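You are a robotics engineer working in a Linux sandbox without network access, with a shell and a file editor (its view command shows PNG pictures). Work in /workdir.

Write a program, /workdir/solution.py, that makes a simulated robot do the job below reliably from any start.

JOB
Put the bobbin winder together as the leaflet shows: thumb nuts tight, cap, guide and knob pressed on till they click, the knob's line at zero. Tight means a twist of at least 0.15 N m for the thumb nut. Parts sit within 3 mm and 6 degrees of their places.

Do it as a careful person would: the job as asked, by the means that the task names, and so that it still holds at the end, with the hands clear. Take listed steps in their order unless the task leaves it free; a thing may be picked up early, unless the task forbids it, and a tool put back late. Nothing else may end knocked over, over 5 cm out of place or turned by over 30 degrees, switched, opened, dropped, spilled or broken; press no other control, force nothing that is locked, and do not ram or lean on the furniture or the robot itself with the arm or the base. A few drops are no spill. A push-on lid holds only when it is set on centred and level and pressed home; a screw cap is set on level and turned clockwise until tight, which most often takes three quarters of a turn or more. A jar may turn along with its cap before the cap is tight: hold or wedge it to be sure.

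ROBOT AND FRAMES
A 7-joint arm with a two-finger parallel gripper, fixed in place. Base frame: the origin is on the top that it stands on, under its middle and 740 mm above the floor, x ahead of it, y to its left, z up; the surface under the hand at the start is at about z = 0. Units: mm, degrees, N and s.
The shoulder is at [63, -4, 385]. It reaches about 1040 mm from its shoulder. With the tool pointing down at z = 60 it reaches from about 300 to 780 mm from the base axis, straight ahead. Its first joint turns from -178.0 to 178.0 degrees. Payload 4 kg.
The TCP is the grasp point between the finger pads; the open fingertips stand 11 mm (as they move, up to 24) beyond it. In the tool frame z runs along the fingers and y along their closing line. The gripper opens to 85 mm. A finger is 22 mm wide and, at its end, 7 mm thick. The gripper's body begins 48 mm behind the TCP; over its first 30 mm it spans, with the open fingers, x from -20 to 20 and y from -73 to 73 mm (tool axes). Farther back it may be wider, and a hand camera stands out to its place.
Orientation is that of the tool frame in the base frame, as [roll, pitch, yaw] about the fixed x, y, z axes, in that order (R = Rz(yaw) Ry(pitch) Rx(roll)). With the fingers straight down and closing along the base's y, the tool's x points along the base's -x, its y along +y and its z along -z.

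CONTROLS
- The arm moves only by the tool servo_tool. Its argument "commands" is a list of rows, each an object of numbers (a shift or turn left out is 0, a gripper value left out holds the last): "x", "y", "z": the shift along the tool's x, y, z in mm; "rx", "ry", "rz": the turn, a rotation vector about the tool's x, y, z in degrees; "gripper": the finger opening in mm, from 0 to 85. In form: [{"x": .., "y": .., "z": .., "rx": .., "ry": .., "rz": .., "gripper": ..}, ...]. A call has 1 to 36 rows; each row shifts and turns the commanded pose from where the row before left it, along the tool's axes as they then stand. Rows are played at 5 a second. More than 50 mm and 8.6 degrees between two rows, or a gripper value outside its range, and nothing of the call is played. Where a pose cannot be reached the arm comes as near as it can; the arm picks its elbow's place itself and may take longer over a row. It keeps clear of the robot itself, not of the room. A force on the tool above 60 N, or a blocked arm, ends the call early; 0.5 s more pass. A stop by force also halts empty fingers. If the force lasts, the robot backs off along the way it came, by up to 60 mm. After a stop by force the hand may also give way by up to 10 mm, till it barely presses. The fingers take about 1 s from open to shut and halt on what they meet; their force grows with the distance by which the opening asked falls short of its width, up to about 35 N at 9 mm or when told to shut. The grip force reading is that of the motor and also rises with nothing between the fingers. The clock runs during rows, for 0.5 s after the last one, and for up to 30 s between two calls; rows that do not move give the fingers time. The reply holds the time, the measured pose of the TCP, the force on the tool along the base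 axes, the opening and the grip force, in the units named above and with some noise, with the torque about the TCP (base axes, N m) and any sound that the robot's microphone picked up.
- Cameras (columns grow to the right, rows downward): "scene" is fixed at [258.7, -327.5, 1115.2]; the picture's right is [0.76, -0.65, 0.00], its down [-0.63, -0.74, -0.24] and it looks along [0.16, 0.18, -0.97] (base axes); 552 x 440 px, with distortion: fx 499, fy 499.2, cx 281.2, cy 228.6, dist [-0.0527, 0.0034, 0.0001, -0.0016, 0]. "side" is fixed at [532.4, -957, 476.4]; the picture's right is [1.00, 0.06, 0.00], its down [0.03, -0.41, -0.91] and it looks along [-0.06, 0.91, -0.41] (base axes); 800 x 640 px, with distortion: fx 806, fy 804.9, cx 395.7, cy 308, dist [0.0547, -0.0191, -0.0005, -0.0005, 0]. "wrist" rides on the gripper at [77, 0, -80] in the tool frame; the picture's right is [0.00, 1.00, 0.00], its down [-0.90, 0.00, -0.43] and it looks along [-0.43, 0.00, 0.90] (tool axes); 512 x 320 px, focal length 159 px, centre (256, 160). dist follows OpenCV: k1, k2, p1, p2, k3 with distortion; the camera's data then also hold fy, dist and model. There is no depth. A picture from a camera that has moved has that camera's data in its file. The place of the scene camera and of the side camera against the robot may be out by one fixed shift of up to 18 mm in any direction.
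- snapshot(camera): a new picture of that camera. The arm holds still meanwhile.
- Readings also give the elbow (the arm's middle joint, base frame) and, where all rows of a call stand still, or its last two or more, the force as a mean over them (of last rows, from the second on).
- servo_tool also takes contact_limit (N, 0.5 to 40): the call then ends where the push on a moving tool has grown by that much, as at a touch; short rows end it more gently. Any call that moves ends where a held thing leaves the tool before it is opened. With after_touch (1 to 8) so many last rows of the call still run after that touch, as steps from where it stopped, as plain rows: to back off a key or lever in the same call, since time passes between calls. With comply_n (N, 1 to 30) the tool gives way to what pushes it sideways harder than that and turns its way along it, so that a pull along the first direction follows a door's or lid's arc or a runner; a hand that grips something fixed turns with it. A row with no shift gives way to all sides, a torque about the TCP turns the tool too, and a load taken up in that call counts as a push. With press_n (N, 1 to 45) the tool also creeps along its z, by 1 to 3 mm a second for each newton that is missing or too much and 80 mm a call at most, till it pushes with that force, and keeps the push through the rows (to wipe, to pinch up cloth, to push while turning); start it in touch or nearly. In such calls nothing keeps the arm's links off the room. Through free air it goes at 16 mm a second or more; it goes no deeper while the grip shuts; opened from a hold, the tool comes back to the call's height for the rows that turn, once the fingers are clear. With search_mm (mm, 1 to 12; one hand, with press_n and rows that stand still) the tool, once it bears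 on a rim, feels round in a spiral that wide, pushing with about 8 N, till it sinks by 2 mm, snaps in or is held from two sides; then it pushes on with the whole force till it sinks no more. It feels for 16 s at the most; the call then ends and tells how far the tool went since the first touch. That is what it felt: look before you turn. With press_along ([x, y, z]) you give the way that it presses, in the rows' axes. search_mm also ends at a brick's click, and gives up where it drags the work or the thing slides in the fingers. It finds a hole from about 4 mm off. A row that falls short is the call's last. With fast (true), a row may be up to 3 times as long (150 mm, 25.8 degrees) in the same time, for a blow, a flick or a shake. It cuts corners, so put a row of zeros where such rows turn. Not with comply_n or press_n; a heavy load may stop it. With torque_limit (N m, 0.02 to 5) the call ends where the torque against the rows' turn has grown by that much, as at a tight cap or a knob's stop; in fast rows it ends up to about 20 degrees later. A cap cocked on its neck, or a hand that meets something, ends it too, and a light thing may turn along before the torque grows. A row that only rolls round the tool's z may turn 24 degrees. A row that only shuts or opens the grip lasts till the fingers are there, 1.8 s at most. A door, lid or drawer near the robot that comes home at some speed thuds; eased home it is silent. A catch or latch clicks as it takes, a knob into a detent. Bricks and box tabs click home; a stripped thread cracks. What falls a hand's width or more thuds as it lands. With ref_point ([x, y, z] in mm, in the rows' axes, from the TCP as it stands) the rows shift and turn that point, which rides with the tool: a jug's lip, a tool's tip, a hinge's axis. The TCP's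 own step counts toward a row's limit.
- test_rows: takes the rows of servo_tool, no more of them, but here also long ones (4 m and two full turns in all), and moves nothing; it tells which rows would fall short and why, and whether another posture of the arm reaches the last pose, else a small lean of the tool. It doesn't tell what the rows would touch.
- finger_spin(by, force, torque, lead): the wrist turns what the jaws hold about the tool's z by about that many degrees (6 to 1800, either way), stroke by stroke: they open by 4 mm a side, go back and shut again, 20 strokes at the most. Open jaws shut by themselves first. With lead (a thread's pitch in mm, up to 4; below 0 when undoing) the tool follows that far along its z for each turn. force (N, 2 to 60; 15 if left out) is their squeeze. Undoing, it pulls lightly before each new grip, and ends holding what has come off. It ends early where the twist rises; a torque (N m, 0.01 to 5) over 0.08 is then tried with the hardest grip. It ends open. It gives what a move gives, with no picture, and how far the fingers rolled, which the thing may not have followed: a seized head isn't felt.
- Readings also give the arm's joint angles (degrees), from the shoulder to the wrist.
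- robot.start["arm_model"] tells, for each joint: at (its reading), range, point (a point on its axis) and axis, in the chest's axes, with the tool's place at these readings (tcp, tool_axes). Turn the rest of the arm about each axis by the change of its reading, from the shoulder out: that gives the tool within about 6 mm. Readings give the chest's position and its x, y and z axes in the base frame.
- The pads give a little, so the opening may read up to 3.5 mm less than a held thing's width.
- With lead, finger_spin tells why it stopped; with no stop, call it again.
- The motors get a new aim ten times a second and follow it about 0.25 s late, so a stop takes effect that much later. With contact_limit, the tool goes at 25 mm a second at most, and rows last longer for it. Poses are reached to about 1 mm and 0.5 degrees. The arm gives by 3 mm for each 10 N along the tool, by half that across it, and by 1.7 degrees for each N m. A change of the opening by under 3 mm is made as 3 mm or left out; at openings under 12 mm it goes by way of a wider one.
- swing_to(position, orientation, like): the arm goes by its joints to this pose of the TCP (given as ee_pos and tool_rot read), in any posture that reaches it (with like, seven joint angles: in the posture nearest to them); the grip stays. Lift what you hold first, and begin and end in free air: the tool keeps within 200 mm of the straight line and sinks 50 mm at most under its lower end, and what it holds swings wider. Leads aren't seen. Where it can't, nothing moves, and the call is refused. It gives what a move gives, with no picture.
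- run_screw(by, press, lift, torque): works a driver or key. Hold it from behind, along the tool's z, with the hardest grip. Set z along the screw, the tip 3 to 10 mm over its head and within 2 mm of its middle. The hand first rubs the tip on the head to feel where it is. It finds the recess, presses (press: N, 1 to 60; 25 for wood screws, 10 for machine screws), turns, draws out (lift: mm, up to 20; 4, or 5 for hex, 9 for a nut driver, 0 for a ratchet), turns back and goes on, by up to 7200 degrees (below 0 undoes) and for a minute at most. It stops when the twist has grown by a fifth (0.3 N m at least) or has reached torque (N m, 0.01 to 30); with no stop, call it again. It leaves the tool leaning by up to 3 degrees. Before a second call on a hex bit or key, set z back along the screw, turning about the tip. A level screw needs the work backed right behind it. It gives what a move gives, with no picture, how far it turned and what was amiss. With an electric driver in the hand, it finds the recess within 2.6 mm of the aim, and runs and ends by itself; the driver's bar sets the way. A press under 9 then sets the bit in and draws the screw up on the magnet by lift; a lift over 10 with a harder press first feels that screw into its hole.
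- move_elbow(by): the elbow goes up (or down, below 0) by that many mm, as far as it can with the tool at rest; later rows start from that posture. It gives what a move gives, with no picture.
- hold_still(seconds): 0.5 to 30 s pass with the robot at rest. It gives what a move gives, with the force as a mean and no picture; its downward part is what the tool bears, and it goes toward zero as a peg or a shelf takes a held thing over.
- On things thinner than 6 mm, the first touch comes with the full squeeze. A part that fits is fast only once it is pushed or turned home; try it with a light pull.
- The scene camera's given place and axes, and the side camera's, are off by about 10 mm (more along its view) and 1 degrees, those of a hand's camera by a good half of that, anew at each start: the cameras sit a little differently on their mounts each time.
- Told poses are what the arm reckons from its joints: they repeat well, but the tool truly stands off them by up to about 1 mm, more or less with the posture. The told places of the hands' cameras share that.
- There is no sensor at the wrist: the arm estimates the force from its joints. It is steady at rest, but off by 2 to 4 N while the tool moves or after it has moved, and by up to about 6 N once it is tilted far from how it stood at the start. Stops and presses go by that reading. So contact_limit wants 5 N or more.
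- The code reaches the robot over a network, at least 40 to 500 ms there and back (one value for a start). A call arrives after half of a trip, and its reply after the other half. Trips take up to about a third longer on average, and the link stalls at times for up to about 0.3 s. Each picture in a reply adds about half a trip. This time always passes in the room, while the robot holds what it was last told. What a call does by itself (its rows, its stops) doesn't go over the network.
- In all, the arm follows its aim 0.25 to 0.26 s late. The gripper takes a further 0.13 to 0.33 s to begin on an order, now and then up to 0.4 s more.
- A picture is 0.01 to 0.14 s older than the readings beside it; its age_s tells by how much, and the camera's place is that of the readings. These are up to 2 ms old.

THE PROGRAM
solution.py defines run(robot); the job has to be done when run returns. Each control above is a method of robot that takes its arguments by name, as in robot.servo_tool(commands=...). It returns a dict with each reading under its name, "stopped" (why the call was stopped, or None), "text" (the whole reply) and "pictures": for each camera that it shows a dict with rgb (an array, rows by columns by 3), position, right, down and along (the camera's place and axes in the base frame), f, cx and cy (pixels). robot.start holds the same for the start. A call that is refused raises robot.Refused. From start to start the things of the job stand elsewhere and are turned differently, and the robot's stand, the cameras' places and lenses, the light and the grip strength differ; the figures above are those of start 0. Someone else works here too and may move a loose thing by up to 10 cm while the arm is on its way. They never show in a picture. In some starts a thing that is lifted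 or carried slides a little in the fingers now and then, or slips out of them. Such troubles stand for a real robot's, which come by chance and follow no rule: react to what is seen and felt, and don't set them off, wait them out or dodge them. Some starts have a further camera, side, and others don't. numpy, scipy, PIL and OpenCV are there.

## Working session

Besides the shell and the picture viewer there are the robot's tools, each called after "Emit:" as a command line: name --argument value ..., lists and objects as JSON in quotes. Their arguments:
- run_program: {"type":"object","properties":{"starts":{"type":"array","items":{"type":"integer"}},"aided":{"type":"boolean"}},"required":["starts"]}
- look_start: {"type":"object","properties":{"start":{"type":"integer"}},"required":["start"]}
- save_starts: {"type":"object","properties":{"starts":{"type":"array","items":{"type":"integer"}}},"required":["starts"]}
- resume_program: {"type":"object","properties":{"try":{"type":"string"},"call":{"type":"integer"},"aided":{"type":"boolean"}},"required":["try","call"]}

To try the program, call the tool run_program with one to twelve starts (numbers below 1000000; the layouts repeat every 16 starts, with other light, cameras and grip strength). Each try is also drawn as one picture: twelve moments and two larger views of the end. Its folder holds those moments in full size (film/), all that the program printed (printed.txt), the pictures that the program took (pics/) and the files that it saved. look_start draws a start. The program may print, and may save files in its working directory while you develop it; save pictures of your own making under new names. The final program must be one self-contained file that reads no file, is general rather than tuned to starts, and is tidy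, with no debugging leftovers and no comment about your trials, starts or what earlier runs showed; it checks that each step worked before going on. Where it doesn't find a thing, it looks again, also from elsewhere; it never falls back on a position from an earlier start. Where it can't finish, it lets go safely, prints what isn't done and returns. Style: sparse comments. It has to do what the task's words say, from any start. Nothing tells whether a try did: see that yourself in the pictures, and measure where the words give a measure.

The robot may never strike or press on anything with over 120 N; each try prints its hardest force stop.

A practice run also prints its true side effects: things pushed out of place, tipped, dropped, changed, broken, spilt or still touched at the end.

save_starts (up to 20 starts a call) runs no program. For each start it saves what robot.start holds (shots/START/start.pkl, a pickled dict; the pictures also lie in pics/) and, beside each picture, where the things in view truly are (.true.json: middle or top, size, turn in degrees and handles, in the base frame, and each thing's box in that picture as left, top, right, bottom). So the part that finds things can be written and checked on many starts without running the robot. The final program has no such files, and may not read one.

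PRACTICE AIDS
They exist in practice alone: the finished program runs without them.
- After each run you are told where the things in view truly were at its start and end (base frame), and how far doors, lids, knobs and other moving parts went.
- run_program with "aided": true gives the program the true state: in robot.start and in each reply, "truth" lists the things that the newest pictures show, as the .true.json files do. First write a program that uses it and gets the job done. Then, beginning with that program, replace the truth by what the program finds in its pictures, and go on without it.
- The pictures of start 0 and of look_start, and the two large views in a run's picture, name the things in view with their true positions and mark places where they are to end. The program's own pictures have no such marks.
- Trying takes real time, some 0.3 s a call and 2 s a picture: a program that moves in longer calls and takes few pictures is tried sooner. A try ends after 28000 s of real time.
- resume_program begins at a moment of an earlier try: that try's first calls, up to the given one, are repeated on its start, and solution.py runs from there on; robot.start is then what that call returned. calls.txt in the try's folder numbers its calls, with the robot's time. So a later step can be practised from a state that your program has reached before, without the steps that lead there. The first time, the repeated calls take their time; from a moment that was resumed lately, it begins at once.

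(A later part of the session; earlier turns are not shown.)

```bash
cd /workdir && ls && wc -l src/*.py && cat build.py && cat ed.py
```

```text
__pycache__
ba.py
ba0.pkl
build.py
ck.py
dev.py
dg.py
dv.sh
e1.py
e2.py
e3.py
e4.py
e5.py
e6.py
e7.py
e8.py
ed.py
fake.py
fl.py
inhand.py
kn.py
lg.sh
mont.py
off.py
pd.py
pd2.py
pics
rc.py
resume.txt
runs
shots
show.py
sl.py
sm.py
solution.py
src
src_old1
src_old2
src_old3
src_old4
src_old5
src_old6
src_old7
src_old8
src_old9
st.py
start0
sv.pkl
t1.py
t10.py
t11.py
t12.py
t13.py
t14.py
t15.py
t16.py
t17.py
t18.py
t19.py
t2.py
t20.py
t21.py
t22.py
t23.py
t24.py
t25.py
t26.py
t27.py
t28.py
t29.py
t3.py
t30.py
t31.py
t32.py
t33.py
t34.py
t35.py
t36.py
t37.py
t38.py
t39.py
t4.py
t40.py
t41.py
t42.py
t43.py
t5.py
t50.py
t51.py
t52.py
t53.py
t54.py
t55.py
t56.py
t57.py
t6.py
t7.py
t8.py
t9.py
tail_dev.py
tail_survey.py
tc.sh
tr.py
v
x_check.py
x_flat.py
x_knob.py
x_knob2.py
x_pad.py
x_ref.py
x_survey.py
x_thin.py
x_twist.py
x_under.py
xl.py
xs.py
    82 src/a_base.py
   130 src/b_shapes.py
   139 src/c_models.py
   242 src/d_vision.py
   344 src/e_finding.py
   332 src/f_arm.py
   291 src/g_bench.py
   181 src/h_scout.py
   264 src/i_grasps.py
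   425 src/j_job.py
  2430 total
import glob,sys,re
def build(tail=None,final=False):
    s='\n\n'.join(open(f).read() for f in sorted(glob.glob('/workdir/src/*.py')))
    if final: s=''.join(l for l in s.splitlines(True) if '#DBG' not in l)
    if tail: s+=open(tail).read()
    compile(s,'solution.py','exec'); open('/workdir/solution.py','w').write(s); print(len(s.splitlines()),'lines')
if __name__=='__main__':
    a=sys.argv[1]
    build(None,True) if a=='final' else build(a)
def sub(f,a,b,n=1):
    f='/workdir/'+f if f.endswith('.py') else __import__('glob').glob(f'/workdir/src/{f}*')[0]
    s=open(f).read(); assert s.count(a)>=1,(f,a); open(f,'w').write(s.replace(a,b) if n==0 else s.replace(a,b,n))
def span(f,a,b,new):
    """replace from a up to (not including) b; b None = end"""
    f='/workdir/'+f if f.endswith('.py') else __import__('glob').glob(f'/workdir/src/{f}*')[0]
    s=open(f).read(); i=s.index(a); j=len(s) if b is None else s.index(b,i+1); open(f,'w').write(s[:i]+new+s[j:])
```

```bash
cd /workdir && cat src/j_job.py
```

```text
# ---------------------------------------------------------------- the work

SQUASH = 8.0
TRIES = 30


class Grasp:
    """A part between the fingers; hold is its pose in the tool's frame."""

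    def __init__(self, hand, part, hold, width):
        self.hand, self.part, self.kind, self.width = hand, part, part.kind, width
        self.shape = part.kind.shape
        if part.kind.soft and width > 0.8 * part.kind.width:
            self.shape, hold = SQUEEZED_PAD, hold @ frame(yaw=heading(hold[1]) - 90)
        self.hold = self.taken = hold

    @property
    def pose(self):
        return self.hand.tool @ self.hold

    def has_gone(self, stopped):
        if self.kind.soft:
            return self.hand.reply['gripper_force'] < 0.6
        return 'left the tool' in str(stopped) or self.hand.gap < 0.5 * self.width

    def measure(self, view, others=()):
        """Finds how the part now sits: as it was taken, unless its outline is no longer there.

        One picture tells little about distance, so a part that has slid is sought along gravity.
        """
        kind, shape, tool = self.kind, self.shape, view.tool
        before = tool @ self.taken
        sight = apply(before, kind.centre) - view.eye
        across = np.cross(tool[:3, 1], sight) / norm(sight)
        down = np.cross(tool[:3, 1], np.cross(tool[:3, 1], UP))
        slide = down / norm(down) if abs(down @ across) > 0.3 else across
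        pivot = np.clip(apply(inv(self.taken), [0, 0, fingertip(self.width) - 4]), *kind.core_range)

        def fitted(pose, way, swing):
            axes = np.c_[way, tool[:3, 1], np.cross(way, tool[:3, 1])]
            pose = refine([view], shape, pose, (0.7, 0.5, 0.1, 0.2, swing, 0.3), axes=axes, pivot=pivot)[0]
            return pose, outer_agreement(view, shape, pose)

        pose, quality = fitted(before, across, 0.3)
        hinge = frame(apply(before, pivot), tool[:3, :3])
        shifts = np.arange(-12, 14.1, 0.7)[:, None] * slide
        swung = [best_shift([view], shape, hinge @ frame(rotation=turn([0, angle, 0])) @ inv(hinge) @ before, shifts)
                 for angle in range(-32, 33, 4)]
        fits = [fitted(guess, slide, 2) for guess, _ in sorted(swung, key=lambda guess: -guess[1])[:4]]
        fits.append(fitted(best_shift([view], shape, before, shifts)[0], slide, 0.3))
        slid, better = max(fits, key=lambda fit: fit[1] - 0.015 * min(apart(before, fit[0])[1], 10))
        off = lambda p: np.r_[(apply(p, pivot) - apply(before, pivot)) @ tool[:3, :3], turn_of(inv(tool) @ p @ inv(self.taken))[1]].round(1)  #DBG
        print('   measure', round(quality, 2), off(pose), '|', round(better, 2), off(slid), 'SLID' * bool(quality < 0.5 and better > 0.6 and better > quality + 0.25), truth_of(JOB[0], kind, before))  #DBG
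        if quality < 0.5 and better > 0.6 and better > quality + 0.25:
            pose, quality, self.taken = slid, better, inv(tool) @ slid
        if kind.lined:
            spin = frame(yaw=heading((inv(pose) @ by_its_line([view], pose, others))[:, 0]))
            pose, self.taken = pose @ spin, self.taken @ spin
        self.hold = inv(tool) @ pose
        if kind.soft and quality * colour_match(view, kind, pose) < 0.1:
            raise Lost('the part is no longer seen between the fingers')
        return quality


class Job:
    """Takes the parts one by one and fits them."""

    def __init__(self, robot):
        self.hand, self.bench = Hand(robot), Bench()
        self.scout = Scout(self.hand, self.bench)
        self.grasp, self.way_out, self.opening = None, [], 85.0

    def go(self, move):
        """Swings to where a move begins."""
        load = self.grasp and (self.grasp.kind.shape, self.grasp.hold)
        try:
            self.hand.travel(move.there[0][0], move.joints, self.scout.space(), load)
        except NoWay:
            self.scout.dead_ends.append(move.tool)
            raise

    def withdraw(self):
        way, self.way_out = self.way_out, []
        if way:
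            self.hand.glide(*between(self.hand.aim, way[0], 10, np.inf)[:2], *way)

    def plan(self, part, method, *arguments):
        plans = (method(Planner(self.scout, part, fine), *arguments) for fine in (False, True))
        return next(filter(None, plans), None)

    def reach_for(self, step):
        """Brings the open hand over a part for this step; returns the part and how to take it."""
        hand, bench = self.hand, self.bench
        for attempt in range(6):
            if not bench.candidates():
                raise Trouble('it is not where it was seen')
            plans = ((part, self.plan(part, Planner.pick, step)) for part in bench.candidates())
            part, pick = next((plan for plan in plans if plan[1]), (bench.candidates()[0], None))
            planned = part.pose
            if pick is None and attempt and part.on == 'nothing' and not part.stirred:
                self.draw_out(part)
            if part.on == 'pin' and (pick is None or part.stirred):
                part.stirred = True
                break
            if pick is None or part.stirred:
                views = self.scout.close_views(part, 3)
                (bench.settle if part.on == 'nothing' else bench.review)(part, views)
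                bench.scan(views)
                continue
            print(step.kind.name, 't', hand.reply['time'], part.on, part.centre.round(), 'lean', lean_of(part.pose).round(), 'tilt', np.degrees(np.arcsin(pick.tool[2, 0])).round(), 'cost', round(pick.cost, 1), 'stage' * (pick.stance is not None))  #DBG
            hand.grip(pick.opening)
            self.go(pick)
            views = [hand.look()]
            bench.review(part, views)
            bench.scan(views)
            if part in bench.candidates() and not part.stirred:
                if np.less(apart(planned, part.pose, part.kind.centre), (8, 12)).all():
                    return part, pick.carried(part.pose @ inv(planned))
            else:
                self.scout.dead_ends.append(pick.tool)
        raise Trouble('there is no way to take it')

    def draw_out(self, part):
        """Drags a part away from what keeps the fingers from it."""
        hand, move = self.hand, self.plan(part, Planner.drag)
        print('   drag', move and (move.back[0][1] - move.tool)[:3, 3].round(), move and move.tool[2, :3].round(2))  #DBG
        if move is None:
            return
        hand.grip(0)
        self.go(move)
        start, end, clear = move.back[0]
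        self.way_out, self.opening, part.stirred = [move.there[0][0]], 0, True
        hand.glide(backed(start, 8), step=5, contact_limit=8)
        if apart(hand.tool, start)[0] < 10:
            hand.glide(start, step=1.5, contact_limit=6)
            hand.press_down(7, 0.6)
            rows = rows_through([start, *between(start, end, 3, 6)])
            hand.call('servo_tool', commands=rows, press_n=7, press_along=(-start[2, :3]).tolist())
            part.put(shifted(part.pose, 0.8 * (end - start)[:3, 3]), 'nothing')
            self.way_out = [shifted(hand.tool, 8 * UP), clear]
        self.withdraw()
        hand.grip(60)

    def take(self, part, pick):
        hand, kind, planned = self.hand, part.kind, part.pose
        self.way_out, self.opening = [pick.there[0][0]], pick.opening
        part.misses, part.stirred = part.misses + 1, part.on == 'pin'
        self.scout.dead_ends.append(pick.tool)
        views = [hand.view]
        if hand.glide(backed(pick.tool, BACK_OFF - 10), backed(pick.tool, 4), step=5, contact_limit=8):
            raise Trouble('the fingers met something')
        views.append(hand.look())
        others, slack = self.bench.things(part), (2, 2, 0.6, 0, 0, 4 * (part.on != 'rack'))
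        score, pose = refit(views, kind, planned, others, 4 if part.on == 'nothing' else 0, slack)
        near = refine(views[1:], kind.shape, pose, (0.3, 0.3, 0, 0, 0, 0), others)[1]
        print('   near', round(near, 2), (pose[:3, 3] - planned[:3, 3]).round(1), pose[2, 3].round(1), truth_of(self, kind, pose))  #DBG
        in_sight = outlines(views[1:], kind.shape, pose, others)
        if in_sight and near < 0.3 and (part.misses < 3 or Part(part.options).kind is not kind):
            part.stirred = part.on != 'rack'
            raise Trouble('the part has moved')
        if not kind.flips and part.on == 'nothing' and part.misses < 3:
            part.stirred = judge(views, kind, kind.flipped(pose), others)[0] > score + 0.08
            if part.stirred:
                raise Trouble('the part lies the other way round')
        pick = pick.carried(pose @ inv(planned))
        hand.glide(pick.tool, step=1.5, contact_limit=8)
        # The fingers ride over a thin ring that lies flat, unless they are held down.
        if part.flat:
            hand.press_down(12, 1.6)
            hand.grip(pick.width - 5)
        hand.grip(pick.width - SQUASH if kind.soft else 0)
        if kind.soft:
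            hand.calm_fingers()
        hold = inv(hand.tool) @ pick.pose
        if part.flat:
            hand.glide(shifted(hand.tool, 0.5 * max(hand.reply['contact_force'][2], 0) * UP), step=2)
        slack = hand.reply['gripper_force'] < 3 and not kind.soft
        if slack or not -3.8 - SQUASH * kind.soft < hand.gap - pick.width < 3:
            raise Trouble('the part is not between the fingers')
        part.misses, part.stirred = part.misses - 1, False
        part.put(pick.pose, 'hand')
        self.grasp = Grasp(hand, part, shifted(hold, [0, -apply(hold, kind.shape.middle)[1], 0]), pick.width)
        hand.holding, self.way_out = self.grasp, pick.back[0][1:]

    def lift(self, socket):
        """Lifts the held part clear; socket is its pose in the rack, if it stands deep in that."""
        hand, grasp, start = self.hand, self.grasp, self.hand.tool
        if hand.glide(self.way_out[0], step=4, contact_limit=15):
            raise Trouble('the part does not come away')
        held = [(grasp.shape, grasp.pose)]
        if socket is not None and self.bench.rack_has_followed([hand.look()], grasp.pose @ inv(socket), held):
            hand.glide(start, step=2, contact_limit=8)
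            self.let_go(socket, 'rack')
            raise Trouble('the rack came up with the part')
        self.withdraw()

    def let_go(self, pose, on):
        hand = self.hand
        self.grasp.part.put(pose, on)
        self.grasp, self.way_out = None, [backed(hand.tool, BACK_OFF)]
        hand.grip(self.opening)
        self.withdraw()

    def set_down(self, step, stance):
        hand, grasp = self.hand, self.grasp
        place = self.plan(grasp.part, Planner.staging, step, grasp.hold, grasp.width, stance)
        if place is None:
            raise Trouble('there is no place to set it down')
        self.go(place)
        grasp.measure(hand.look())
        self.opening = place.opening
        hand.glide(shifted(place.pose, 8 * UP) @ inv(grasp.hold), step=5, contact_limit=8)
        hand.glide(shifted(place.pose, -2 * UP) @ inv(grasp.hold), step=1, contact_limit=6)
        grasp.part.stirred = stance[2, 2] < 0.7 or lean_of(grasp.part.pose) > 10
        self.let_go(grasp.kind.resting(place.pose[:3, :3], apply(grasp.pose, grasp.kind.centre) * [1, 1, 0]), 'nothing')

    def sight(self, step):
        """Measures the held part and its seat in one picture; returns the pose of the seat."""
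        view, grasp, bench = self.hand.look(), self.grasp, self.bench
        grasp.measure(view, bench.fixtures())
        held = [(grasp.kind.shape, grasp.pose)]
        bench.track_housing([view], held)
        return bench.housing @ step.seat

    def hover(self, step):
        """Brings the held part over its pin; returns the move that fits it."""
        grasp = self.grasp
        for _ in range(4):
            hold, housing = grasp.hold, self.bench.housing
            place = self.plan(grasp.part, Planner.fitting, step, hold, grasp.width)
            if place is None:
                break
            try:
                self.go(place)
            except NoWay:
                continue
            self.sight(step)
            changes = np.array([apart(hold, grasp.hold), apart(housing, self.bench.housing)])
            if (changes < [4, 5]).all():
                return place
        raise Trouble('the part cannot be fitted as it is held')

    def height(self):
        """How high the foot of the held part is over that of the housing."""
        return self.grasp.pose[2, 3] - self.bench.housing[2, 3]

    def in_line(self, step, pose, height):
        """The pose on the step's pin, at this height, that is turned most like the given one."""
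        seat, period = self.bench.housing @ step.seat, step.kind.period
        yaw = heading((inv(seat) @ pose)[:, 0])
        return seat @ frame((height - step.height) * UP, yaw=round(yaw / period) * period if period else yaw)

    def lower(self, height, step, force):
        return self.hand.glide(shifted(self.hand.aim, (height - self.height()) * UP), step=step, contact_limit=force)

    def thread(self, step):
        """Gets the held part on to its pin, or into its socket; returns how low the fingers may take it."""
        hand, grasp, kind = self.hand, self.grasp, step.kind
        place = self.hover(step)
        lowest = step.height + (inv(self.bench.housing @ step.seat) @ place.pose)[2, 3]
        self.opening = place.opening

        def at(height):
            return self.in_line(step, place.pose, height) @ frame(yaw=twist) @ inv(grasp.hold)

        for twist in np.array([0, 2.5, -2.5, 0, 5, -5]) * kind.square:
            hand.glide(at(step.entry + 9), step=5, contact_limit=8)
            self.sight(step)
            self.way_out = [at(step.entry + HOVER)]
            err = turn([0, 0, np.random.rand() * 360]) @ [AIM_ERROR, 0, 0]; at0 = at; at = lambda h: shifted(at0(h), err)  #DBG
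            hand.glide(at(step.entry + 6), at(step.entry + 3), step=3, contact_limit=8)
            stopped = hand.glide(at(step.threaded - 1.5), step=1.5, contact_limit=6)
            at = at0  #DBG
            print('   enter', twist, 'BLOCKED' * bool(stopped), round(self.height() - step.entry, 1), 'off', (inv(self.bench.housing @ step.seat) @ grasp.pose)[:2, 3].round(1), 'F', hand.reply['contact_force'])  #DBG
            if kind.soft and self.height() < step.entry - 1.5:
                return lowest
            if self.height() > max(step.threaded, step.entry - 5) and not kind.soft:
                hand.press_down(8, 1, search_mm=4)
                print('   felt', round(self.height() - step.entry, 1), 'off', (inv(self.bench.housing @ step.seat) @ grasp.pose)[:2, 3].round(1), hand.reply['stopped'], hand.reply['text'].splitlines()[-2:])  #DBG
            if self.height() < step.threaded + 0.5:
                return lowest
            hand.glide(shifted(hand.tool, (step.entry + 9 - self.height()) * UP), step=4)
        raise Trouble('the part does not go on')

    def seat(self, step, lowest):
        """Takes a threaded part down as far as it goes freely."""
        if step.kind.soft:
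            # Squeezed felt binds on the pin; eased, it slides down by itself.
            self.hand.grip(self.grasp.width - SQUASH + 3.2)
            self.lower(max(self.height() - 8, lowest), 2, 8)
            return False
        if self.height() > lowest + 4:
            self.lower(lowest + 3, 4, 10)
        if self.height() > lowest + 5:
            self.hand.press_down(10, 1, search_mm=2)
        if self.height() > lowest:
            self.lower(lowest - 1, 1, 6)
        quality = self.grasp.measure(self.hand.look())
        off = (inv(self.bench.housing @ step.seat) @ self.grasp.pose)[:3, 3]
        print('   down', round(self.height(), 1), 'want', round(lowest, 1), off.round(1), round(quality, 2))  #DBG
        return step.height - 2.5 < self.height() < lowest + 2.5 and norm(off[:2]) < 3 and quality > 0.35

    def press_home(self):
        """Presses the held part on till it clicks; returns whether it has."""
        hand = self.hand
        for force in (20, 30, 40):
            if not hand.clicked and not self.bench.fast:
                hand.press_down(force, 3)
                print('   press', force, hand.clicked, self.grasp.pose[2, 3].round(1))  #DBG
        hand.glide(shifted(hand.tool, 0.08 * max(hand.reply['contact_force'][2], 0) * UP), step=1)
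        return hand.clicked or self.bench.fast

    def tighten(self):
        """Spins the held nut down; returns whether it has taken the twist."""
        hand = self.hand
        hand.holding = None
        for _ in range(6):
            stopped = hand.call('finger_spin', by=900, force=15, torque=0.25, lead=1.0)
            print('   spun', stopped, hand.tool[:3, 3], [l for l in hand.reply['text'].splitlines() if 'rolled' in l])  #DBG
            if stopped:
                return 'torque asked' in stopped
        return False

    def advance(self, step):
        """Takes the part for this step and brings it one stage on."""
        hand, bench = self.hand, self.bench
        part, pick = self.reach_for(step)
        on_pin, hand.clicked, lowest = part.on == 'pin', False, step.height
        socket = part.pose if part.on == 'rack' and part.kind.square else None
        self.take(part, pick)
        bench.retakes += on_pin
        if not on_pin:
            bench.fast = False
            self.lift(socket)
            self.grasp.measure(hand.look())
            self.scout.dead_ends.pop()
            if pick.stance is not None:
                return self.set_down(step, pick.stance)
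            lowest = self.thread(step)
        elif step.fit != 'screw':
            self.sight(step)
            aligned = self.in_line(step, self.grasp.pose, self.height())
            hand.glide(aligned @ inv(self.grasp.hold), step=1, contact_limit=12)
        if step.fit == 'loose':
            bench.fast = self.seat(step, lowest)
        elif step.fit == 'click':
            bench.fast = self.press_home()
        elif on_pin:
            bench.fast = self.tighten()
        else:
            self.lower(step.entry - 8, 1, 6)
        self.let_go(part.pose if step.fit == 'screw' and on_pin else self.grasp.pose, 'pin')
        part.stirred, views = True, [hand.look()]
        bench.track_housing(views)
        bench.inspect(part, views, glance=True)

    def recover(self, trouble):
        """Gets the hand empty and into free air."""
        hand, bench, grasp = self.hand, self.bench, self.grasp
        if isinstance(trouble, Lost):
            bench.parts.remove(grasp.part)
            self.grasp, below = None, grasp.pose[:3, 3] * [1, 1, 0]
            self.withdraw()
            hand.grip(60)
            hand.wait(2)
            bench.scan([hand.look()])
            self.scout.search(below)
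        elif grasp:
            self.withdraw()
            self.set_down(bench.steps[0], np.eye(3) if grasp.pose[2, 2] > 0.7 else grasp.pose[:3, :3])
            grasp.part.stirred = True
        else:
            hand.grip(self.opening)
            self.withdraw()

    def do_next(self):
        bench, trouble, searches = self.bench, None, 0
        for _ in range(TRIES):
            part = next(iter(bench.candidates()), None)
            checkpoint(self) if trouble is None else None  #DBG
            try:
                if trouble:
                    trouble = self.recover(trouble)
                elif part and part.on == 'pin' and part.stirred:
                    bench.inspect(part, self.scout.close_views(part, 3))
                elif part:
                    self.advance(bench.steps[0])
                elif (searches := searches + 1) < 6:
                    self.scout.search()
            except Trouble as error:
                print('   TROUBLE', self.hand.reply['time'], error)  #DBG
                trouble = error
            if not trouble and bench.tick_off():
                return
        raise trouble or Trouble('it does not go home' if bench.candidates() else 'it was not found')

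    def assemble(self):
        if not self.bench.surveyed:
            self.scout.survey()
            self.scout.search()
            self.bench.surveyed = True
        while self.bench.steps:
            self.do_next()

    def retire(self):
        """Puts down what may still be held and takes the hand clear."""
        hand = self.hand
        hand.holding = None
        if self.grasp:
            hand.glide(shifted(hand.tool, -self.grasp.pose[2, 3] * UP), step=5, contact_limit=6)
            self.let_go(self.grasp.pose, 'nothing')
        hand.grip(self.opening)
        self.withdraw()
        hand.glide(shifted(hand.tool, 60 * UP), step=10, contact_limit=10)


def run(robot):
    job = Job(robot)
    try:
        job.assemble()
    except (Trouble, robot.Refused) as trouble:
        print(f'Stopped: {trouble}.')
    job.retire()
    left = [step.kind.name for step in job.bench.steps]
    print(f'Not done: {", ".join(left)}.' if left else 'The bobbin winder is assembled.')
```

```bash
cd /workdir && cat src/e_finding.py && cat t57.py
```

```text
# ---------------------------------------------------------------- finding things

def wood_tint(tint):
    """The commonest tint that could be the bench's."""
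    edges = [np.arange(0.1, 0.42, 0.01), np.arange(-0.58, -0.22, 0.01)]
    counts = np.histogram2d(tint[..., 0].ravel(), tint[..., 1].ravel(), edges)[0]
    counts = cv2.GaussianBlur(counts, (0, 0), 1.5, borderType=cv2.BORDER_CONSTANT)
    peaks = np.argwhere((counts == cv2.dilate(counts, np.ones((7, 7)))) & (counts > 0.25 * counts.max()))
    tints = peaks * 0.01 + [0.105, -0.575]
    return tints[np.argmin(tints[:, 1] - 0.5 * tints[:, 0])]


def wood_seen(view):
    """Points on the rim of the bench top as far as this view shows it."""
    mask = cv2.erode((view.wood & ~view.covered).astype(np.uint8), np.ones((3, 3)))
    rims = [c[:, 0] for c in cv2.findContours(mask, cv2.RETR_EXTERNAL, cv2.CHAIN_APPROX_NONE)[0]
            if cv2.contourArea(c) > 1500]
    points = view.on_level(np.vstack(rims + [np.zeros((0, 2))]), 0)
    return points[norm(points - view.eye, axis=1) < 3 * view.eye[2], :2]


def hull(points):
    return cv2.convexHull(np.asarray(points, np.float32))[:, 0].astype(float)


def sides_of(polygon):
    """Outward normals and offsets of a convex polygon."""
    run = np.roll(polygon, -1, 0) - polygon
    normals = run[:, ::-1] * [1, -1] / norm(run, axis=1)[:, None]
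    return normals, (normals * polygon).sum(1)


def inside(polygon, points):
    """How deep the points lie inside a convex polygon."""
    normals, offsets = sides_of(polygon)
    return (offsets - points[..., :2] @ normals.T).min(-1)


class Plan:
    """What the views say about a level grid over the bench."""

    def __init__(self, views, bench, cell):
        self.views, self.cell, self.corner = views, cell, bench.min(0) - 60
        xs, ys = (np.arange(a, b + 60, cell) for a, b in zip(self.corner, bench.max(0)))
        self.points = np.stack([*np.meshgrid(xs, ys), np.zeros((len(ys), len(xs)))], -1)

    def share(self, test, z):
        """In what share of the views each cell at this height passes the test."""
        hits = seen = 0
        for view in self.views:
            layers = (np.dstack([test(view), np.ones_like(view.wood)]) & ~view.covered[..., None]).astype(np.float32)
            values = sample(layers, view.project(self.points + z * UP), cv2.BORDER_CONSTANT)
            hits, seen = hits + values[..., 0], seen + values[..., 1]
        return hits / (seen + 0.05)

    def match(self, layers, span, yaws, count=1):
        """The best poses for a pattern; layers are maps with the zones of the pattern that they should fill."""
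        ticks = np.arange(-(span // self.cell), span // self.cell + 1) * self.cell
        x, y = np.meshgrid(ticks, ticks)
        found = []
        for yaw in yaws:
            c, s = np.cos(np.radians(yaw)), np.sin(np.radians(yaw))
            score = 1
            for values, zone in layers:
                kernel = zone(c * x + s * y, c * y - s * x).astype(np.float32)
                score = score * cv2.filter2D(values.astype(np.float32), -1, kernel / kernel.sum(),
                                             borderType=cv2.BORDER_CONSTANT)
            best = np.unravel_index(score.argmax(), score.shape)
            found.append((score[best], frame(self.points[best], yaw=yaw)))
        return sorted(found, key=lambda entry: -entry[0])[:count]


def is_pale(view):
    return (norm(view.tint - [-0.14, 0.22], axis=-1) < 0.17) & (view.light > 45) & ~view.wood


def find_housing(views, bench):
    plan = Plan(views, bench, 5)
    bare = np.minimum(plan.share(lambda view: view.wood, 30) * 2, 1)
    body = plan.share(lambda view: is_pale(view) | view.coloured('green'), 45)

    def beyond(x, y):
        return np.maximum(abs(x) - 130, abs(y) - 70)

    score, pose = plan.match([(body, lambda x, y: beyond(x, y) < 0),
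                              (bare, lambda x, y: abs(beyond(x, y) - 15) < 12)], 190, range(0, 180, 3))[0]
    green = cv2.GaussianBlur(plan.share(lambda view: view.coloured('green'), 65), (0, 0), 3)

    def greenness(option):
        spots = apply(option, [[*SOCKET, 0], [100, 26, 0]])[:, :2]
        return sample(green, (spots - plan.corner) / plan.cell).sum()

    return max((pose, pose @ frame(yaw=180)), key=greenness) if score > 0.3 else None


def find_leaflet(views, bench, housing):
    plan = Plan(views, bench, 8)
    bare = np.minimum(plan.share(lambda view: view.wood, 0) * 2, 1)
    bare[norm((plan.points - housing[:3, 3])[..., :2], axis=-1) < 110] = 1
    low, high = (plan.share(is_pale, z) for z in (30, 170))
    foot = (1 - bare) * (inside(bench, plan.points) > 60)
    score, pose = plan.match([(foot, lambda x, y: (abs(x) < 205) & (abs(y - 14) < 14)),
                              (bare, lambda x, y: ((abs(x) < 245) & (abs(y + 14) < 14))
                               | ((abs(abs(x) - 232) < 14) & (abs(y) < 30))),
                              (low, lambda x, y: (abs(x) < 205) & (abs(y - 30 * LEAFLET_SLOPE) < 8)),
                              (high, lambda x, y: (abs(x) < 205) & (abs(y - 170 * LEAFLET_SLOPE) < 8))],
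                             260, range(0, 360, 3))[0]
    return refit_leaflet(views, pose) if score > 0.1 else None


def refit_leaflet(views, pose):
    views = [view.cutout() for view in views]
    pose = best_shift(views, LEAFLET, pose, level_grid(30, 4), step=6, half=2)[0]
    return refine(views, LEAFLET, pose, (8, 8, 0, 0, 0, 3), reaches=(6, 4, 3, 2), step=5)[0]


def calibrate(views, housing, mount):
    """Where the camera truly sits on the hand, from views of the housing taken with different turns."""
    for reach in (24, 4):
        shifts = np.vstack([level_grid(reach, reach / 7) + z * UP for z in np.linspace(-0.6, 0.6, 5) * reach])
        sightings = []
        for view in views:
            half = max(reach / 6 / view.grain(housing[:3, 3]), 0.9)
            pose = best_shift([view], HOUSING, housing, shifts, half=half)[0]
            pose, quality = refine([view], HOUSING, pose, (5, 5, 8, 0.6, 0.6, 2), reaches=(4, 3, 2, 1.5, 1, 1))
            if quality > 0.4 and Outline(view, HOUSING, pose).share > 0.55:
                sightings.append((view.told, inv(view.pose) @ pose, view.grain(pose[:3, 3])))
        if len(sightings) < 3:
            return None

        def misses(values):
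            camera, pose, deck = nudged(np.eye(4), values[:6]), nudged(housing, values[6:]), frame(DECK * UP)
            offs = [inv(pose @ deck) @ told @ camera @ seen @ deck for told, seen, _ in sightings]
            return np.concatenate([np.r_[off[:3, 3] / [0.25, 0.25, 0.4], turn_of(off) / [0.15, 0.15, 0.1]] / grain
                                   for off, (_, _, grain) in zip(offs, sightings)]
                                  + [values[:6] / [10, 10, 10, 0.7, 0.7, 0.7], [pose[2, 3] / 0.4], pose[2, :2] / 0.002])

        values = least_squares(misses, np.r_[mount[:3, 3], turn_of(mount), np.zeros(6)], loss='soft_l1').x
        mount, housing = nudged(np.eye(4), values[:6]), nudged(housing, values[6:])
        for view in views:
            view.pose = view.told @ mount
    return mount, frame(housing[:3, 3], yaw=heading(housing[:, 0]))


def find_rack(views, bench, others):
    plan = Plan(views, bench, 4)

    def over(name):
        return lambda x, y: np.hypot(abs(x + 140 - np.mean(PEGS[name])) - 60, y) < 11

    board = plan.share(lambda view: view.tint[..., 0] > 0.06, 12)
    score, pose = plan.match([(plan.share(lambda view: view.coloured('red'), 26), over('washer')),
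                              (plan.share(lambda view: view.coloured('grey'), 26), over('disc')),
                              (board, lambda x, y: (abs(x + 25) < 135) & (abs(abs(y) - 23) < 7))],
                             165, range(0, 360, 3))[0]
    if score < 0.02:
        return None
    pose = pose @ frame([-140, 0, 0])
    return refine(views, FULL_RACK, pose, (4, 4, 0, 0, 0, 2), others, (2.5, 2, 1.5, 1), step=2.5)[0]


def grown(mask, pixels):
    return cv2.dilate(mask, cv2.getStructuringElement(cv2.MORPH_ELLIPSE, (2 * pixels + 1,) * 2)) > 0


def blobs(view, known, bench):
    """Colours, middles and sizes of the patches on the bench that no known thing explains."""
    free = ~grown(view.mask(known), 2) & ~view.covered
    for colour in ('purple', 'red', 'green', 'blue', 'yellow', 'plain'):
        mask = (view.coloured(colour) & free).astype(np.uint8)
        mask = cv2.morphologyEx(mask, cv2.MORPH_CLOSE, np.ones((2, 2)))
        mask = cv2.morphologyEx(mask, cv2.MORPH_OPEN, np.ones((3, 3)))
        free &= ~grown(mask, 2)
        _, _, stats, middles = cv2.connectedComponentsWithStats(mask)
        for (*corner, width, height, area), middle in zip(stats[1:], middles[1:]):
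            point = view.on_level(middle, 8)
            area = area * view.grain(point) ** 2 * (view.pose[:3, 2] @ (point - view.eye)) / norm(point - view.eye)
            whole = min(corner) > 0 and (np.add(corner, [width, height]) < view.size).all()
            if whole and inside(bench, point) > 8 and norm(point - view.eye) < 2.2 * view.eye[2] and 60 < area < 7000:
                yield colour, middle, area


def best_views(views, points, others, count=3):
    """The closest views that show most of the points."""
    chosen = []
    for view in sorted(views, key=lambda view: norm(points[0] - view.eye)):
        if len(chosen) == count or chosen and norm(points[0] - view.eye) > 1.5 * norm(points[0] - chosen[0].eye):
            break
        if view.shows(points, others, shrink=0).mean() > 0.7:
            chosen.append(view)
    return chosen


def colour_match(view, kind, pose):
    """From 0 to 1: whether the part's colour fills its outline and ends there."""
    family, core = view.coloured('plain' if kind.colour in PLAIN else kind.colour), apply(pose, kind.core)
    if core[:, 2].min() > DECK - 8:
        return min(1.0, 0.15 + view.share(family | view.coloured('glare'), core) / 0.6)
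    body = view.mask([(kind.shape, pose)])
    rim = grown(body, 3) & ~grown(body, 1) & ~view.covered
    fill = view.share(view.coloured(kind.colour) | view.coloured('glare'), core)
    if kind.colour == 'black':
        # Sheen turns black to grey.
        fill = max(fill, 0.35 * view.share(family, core))
    alike = abs(np.log((view.light + 10) / (np.median(sample(view.light, view.project(core))) + 10))) < 0.35
    spill = (family & alike)[rim].mean() if rim.any() else 1.0
    return min(1.0, 0.15 + fill / 0.6) * (1 - spill) ** 2


def hole_match(view, kind, pose):
    """For a part with a blind hole: 1 unless a dark middle shows at the wrong end, or none at the right one."""
    eye = apply(inv(pose), view.eye)
    end = np.clip(eye[2], 0, kind.height)
    if not kind.blind or abs(eye[2] - end) < 0.35 * norm(eye) or view.grain(pose[:3, 3]) > 1.5:
        return 1.0
    middle, rim = (sample(view.light, view.project(apply(pose, circle(radius, end))))
                   for radius in (1, 0.35 * kind.width))
    return 1.0 if (middle.min() < 0.55 * np.median(rim)) == (end == 0) else 0.6


def line_turn(view, top):
    """How the bright line on the knob's top is turned against that face's frame, and its contrast."""
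    ahead, across = np.meshgrid(np.arange(2.5, 10.1, 0.5), np.arange(-5, 5.1, 0.25))

    def strip(yaw, side=0.0):
        """The brightness along a radius, and how each row stands out from those 2.5 mm to its sides."""
        points = apply(top @ frame(yaw=yaw), np.dstack([ahead, across + side, 0 * ahead]))
        values = sample(view.light, view.project(points))
        ridge = np.percentile(values[10:-10] - np.maximum(values[:-20], values[20:]), 25, axis=1)
        return values, ridge / (values[10:-10].mean(1) + 10)

    yaw = max(range(0, 360, 3), key=lambda yaw: strip(yaw)[1].max())
    side = across[10 + strip(yaw)[1].argmax(), 0]
    for _ in range(4):
        values = strip(yaw, side)[0][11:-11]
        bright = np.maximum(values - 0.5 * values[5:-5].max(0) - 0.5 * np.percentile(values, 10), 0) + 1e-6
        slope, offset = siegelslopes((bright * across[11:-11]).sum(0) / bright.sum(0), ahead[0])
        yaw, side = yaw + np.degrees(np.arctan(slope)), side + offset
    return yaw, strip(yaw, side)[1][10]


def by_its_line(views, pose, others):
    """The knob's pose, turned to where its line points if the views show that."""
    top, total = pose @ frame(17.8 * UP), 0
    for view in views:
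        eye = apply(inv(top), view.eye)
        if eye[2] > 0.33 * norm(eye):
            yaw, contrast = line_turn(view, top)
            line = apply(top @ frame(yaw=yaw), np.outer([2, 5, 8, 11], [1, 0, 0]))
            if contrast > 0.15 and view.shows(line, others).all():
                total += np.exp(1j * np.radians(yaw)) * (eye[2] / norm(eye) / view.grain(top[:3, 3])) ** 2
    return pose @ frame(yaw=np.angle(total, deg=True))


def judge(views, kind, pose, others, slack=(2, 2, 0.5, 0, 0, 8)):
    """Fits a resting part to the views; returns a score from 0 to 1 and the pose."""
    round_and_upright = not kind.period and abs(pose[2, 2]) > 0.99
    slack = (*slack[:5], 0 if round_and_upright else slack[5])
    pose, quality = refine(views, kind.shape, pose, slack, others, (2, 1.5, 1, 1), pivot=kind.centre)
    if kind.lined and quality > 0.5:
        pose = by_its_line(views, pose, others)
    return quality * np.mean([colour_match(view, kind, pose) * hole_match(view, kind, pose) for view in views]), pose


def refit(views, kind, pose, others, reach, slack):
    """The better of two fits: from this pose, and from the likeliest one within reach of it."""
    starts = pose, best_shift(views, kind.shape, pose, level_grid(reach, 1), others)[0]
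    return max((judge(views, kind, start, others, slack) for start in starts), key=lambda fit: fit[0])


def guesses_near(views, kind, stance, spot, reach, others=()):
    """For each turn of a part that rests so near the spot, its likeliest pose and a rough score."""
    period = (180 if kind.flips and kind.period < 360 else 360) if stance == 'lying' else kind.period
    shifts = level_grid(reach, max(0.9 * views[0].grain(spot), 1.2))
    poses = [kind.resting(turn([0, 0, yaw]) @ kind.stances[stance], spot)
             for yaw in np.arange(0, max(period, 1), 8 if kind.shape.radius > 50 else 15)]
    return [best_shift(views, kind.shape, pose, shifts, others) for pose in poses]


def best_of(guesses, count, views, kind, others, *slack):
    likeliest = sorted(guesses, key=lambda guess: -guess[1])[:count]
    fits = [judge(views, kind, pose, others, *slack) for pose, _ in likeliest]
    return max(fits, key=lambda fit: fit[0], default=(0.0, None))


def identify(view, views, kinds, colour, pixel, area, others):
    """The kinds that a patch could be, each with its best score and pose."""
    views = best_views(views, view.on_level(pixel, 10) + np.vstack([level_grid(10, 10), 15 * UP]), others) or [view]
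    options = {}
    for kind in kinds:
        if kind.colour != colour and not (colour == 'plain' and kind.colour in PLAIN):
            continue
        for stance, rotation in kind.stances.items():
            spot = view.on_level(pixel, apply(kind.resting(rotation), kind.centre)[2]) * [1, 1, 0]
            if fits_patch(view, kind, kind.resting(rotation, spot), area):
                guesses = guesses_near(views[:2], kind, stance, spot, 7)
                score, pose = best_of(guesses, 3 if stance == kind.usual else 1, views, kind, others)
                score *= 1 if stance == kind.usual else 0.85
                if score > options.get(kind, (0.1,))[0]:
                    options[kind] = score, pose
    return options


def seek(views, kind, spot, reach, others):
    """The best score and pose for a part that rests in any stance near the spot, clear of other things."""
    fits = []
    for stance in kind.stances:
        guesses = sorted(guesses_near(views, kind, stance, spot, reach, others), key=lambda guess: -guess[1])
        free = (guess for guess in guesses if not any(overlap((kind.shape, guess[0]), other) for other in others))
        fits.append(best_of(itertools.islice(free, 3), 3, views, kind, others))
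    return max(fits, key=lambda fit: fit[0])


def seek_leaning(views, kind, spot, reach, others):
    """The best score and pose for a part that rests against something."""
    step, shifts = 7 if kind.shape.radius > 50 else 15, level_grid(reach, 2)
    poses = [kind.resting(turn([0, 0, yaw]) @ turn([lean, 0, 0]), spot)
             for lean in range(step, 90 if kind.flips else 180, step) for yaw in range(0, 360, step)]
    guesses = [best_shift(views, kind.shape, pose, shifts, others, 4, 1.3) for pose in poses]
    fit = best_of(guesses, 8, views, kind, others, (2, 2, 3, 6, 6, 6))
    print('   leaning', round(float(fit[0]), 2), int(lean_of(fit[1])))  #DBG
    return fit


def overlap(one, other):
    """Whether either of two placed shapes reaches into the other."""
    middles = [apply(pose, shape.middle) for shape, pose in (one, other)]
    if norm(middles[0] - middles[1]) > one[0].radius + other[0].radius:
        return False
    for (shape, pose), (guest, place) in ((one, other), (other, one)):
        points = apply(inv(pose) @ place, guest.skin())
        points = points[norm(points - shape.middle, axis=1) < shape.radius]
        if any((points @ piece.normals.T < piece.offsets - 1.2).all(1).any() for piece in shape.pieces):
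            return True
    return False


def fits_patch(view, kind, pose, area):
    """Whether the part, so placed, is about the size and the shade of the patch."""
    core = apply(pose, kind.core)
    ray = core.mean(0) - view.eye
    size = cv2.contourArea(cv2.convexHull(view.project(core).astype(np.float32))) / 0.75 ** 2
    size *= view.grain(core.mean(0)) ** 2 * (view.pose[:3, 2] @ ray) / norm(ray)
    return 0.25 < area / size < (9 if kind.name == 'bobbin' else 3)
from inhand import *
LOG,state=load('046_start161'); kind=KINDS['guide']; ims=[]
for t0,t1 in ((1174,1212),(1549,1590)):
    E=[e for e in LOG if t0<e['time']<t1]
    held=[e for e in E if e['hold'] is not None][0]; i=[k for k,e in enumerate(LOG) if e is held][0]
    v=LOG[i-1]['view'](); pose=v.tool@frame([0,0,4])@held['hold']
    V=[LOG[i-2]['view'](),v]
    for name,p in (('as is',pose),('flipped',kind.flipped(pose))):
        s,q=refit(V,kind,p,[],4,(2,2,.6,0,0,4))
        print(name,round(s,2),[(round(colour_match(w,kind,q),2),hole_match(w,kind,q),round(w.grain(q[:3,3]),2),round(refine([w],kind.shape,q,(.3,.3,0,0,0,0))[1],2)) for w in V])
        for w in V:
            eye=apply(inv(q),w.eye); end=np.clip(eye[2],0,kind.height)
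            print('   end',end,[sample(w.light,w.project(apply(q,circle(r,end)))).round() for r in (1,.35*kind.width)])
    c=apply(pose,kind.centre)
    ims+=[draw(w,[],8,(c,18)) for w in V]+[draw(V[1],[(kind.shape,pose)],8,(c,18))]
    for e in [e for e in E if e['hold'] is not None][:2]:
        w=e['view'](); ims.append(draw(w,[],8,(apply(w.tool@e['hold'],kind.centre),18)))
mont(ims,'v/show.png',5)
```

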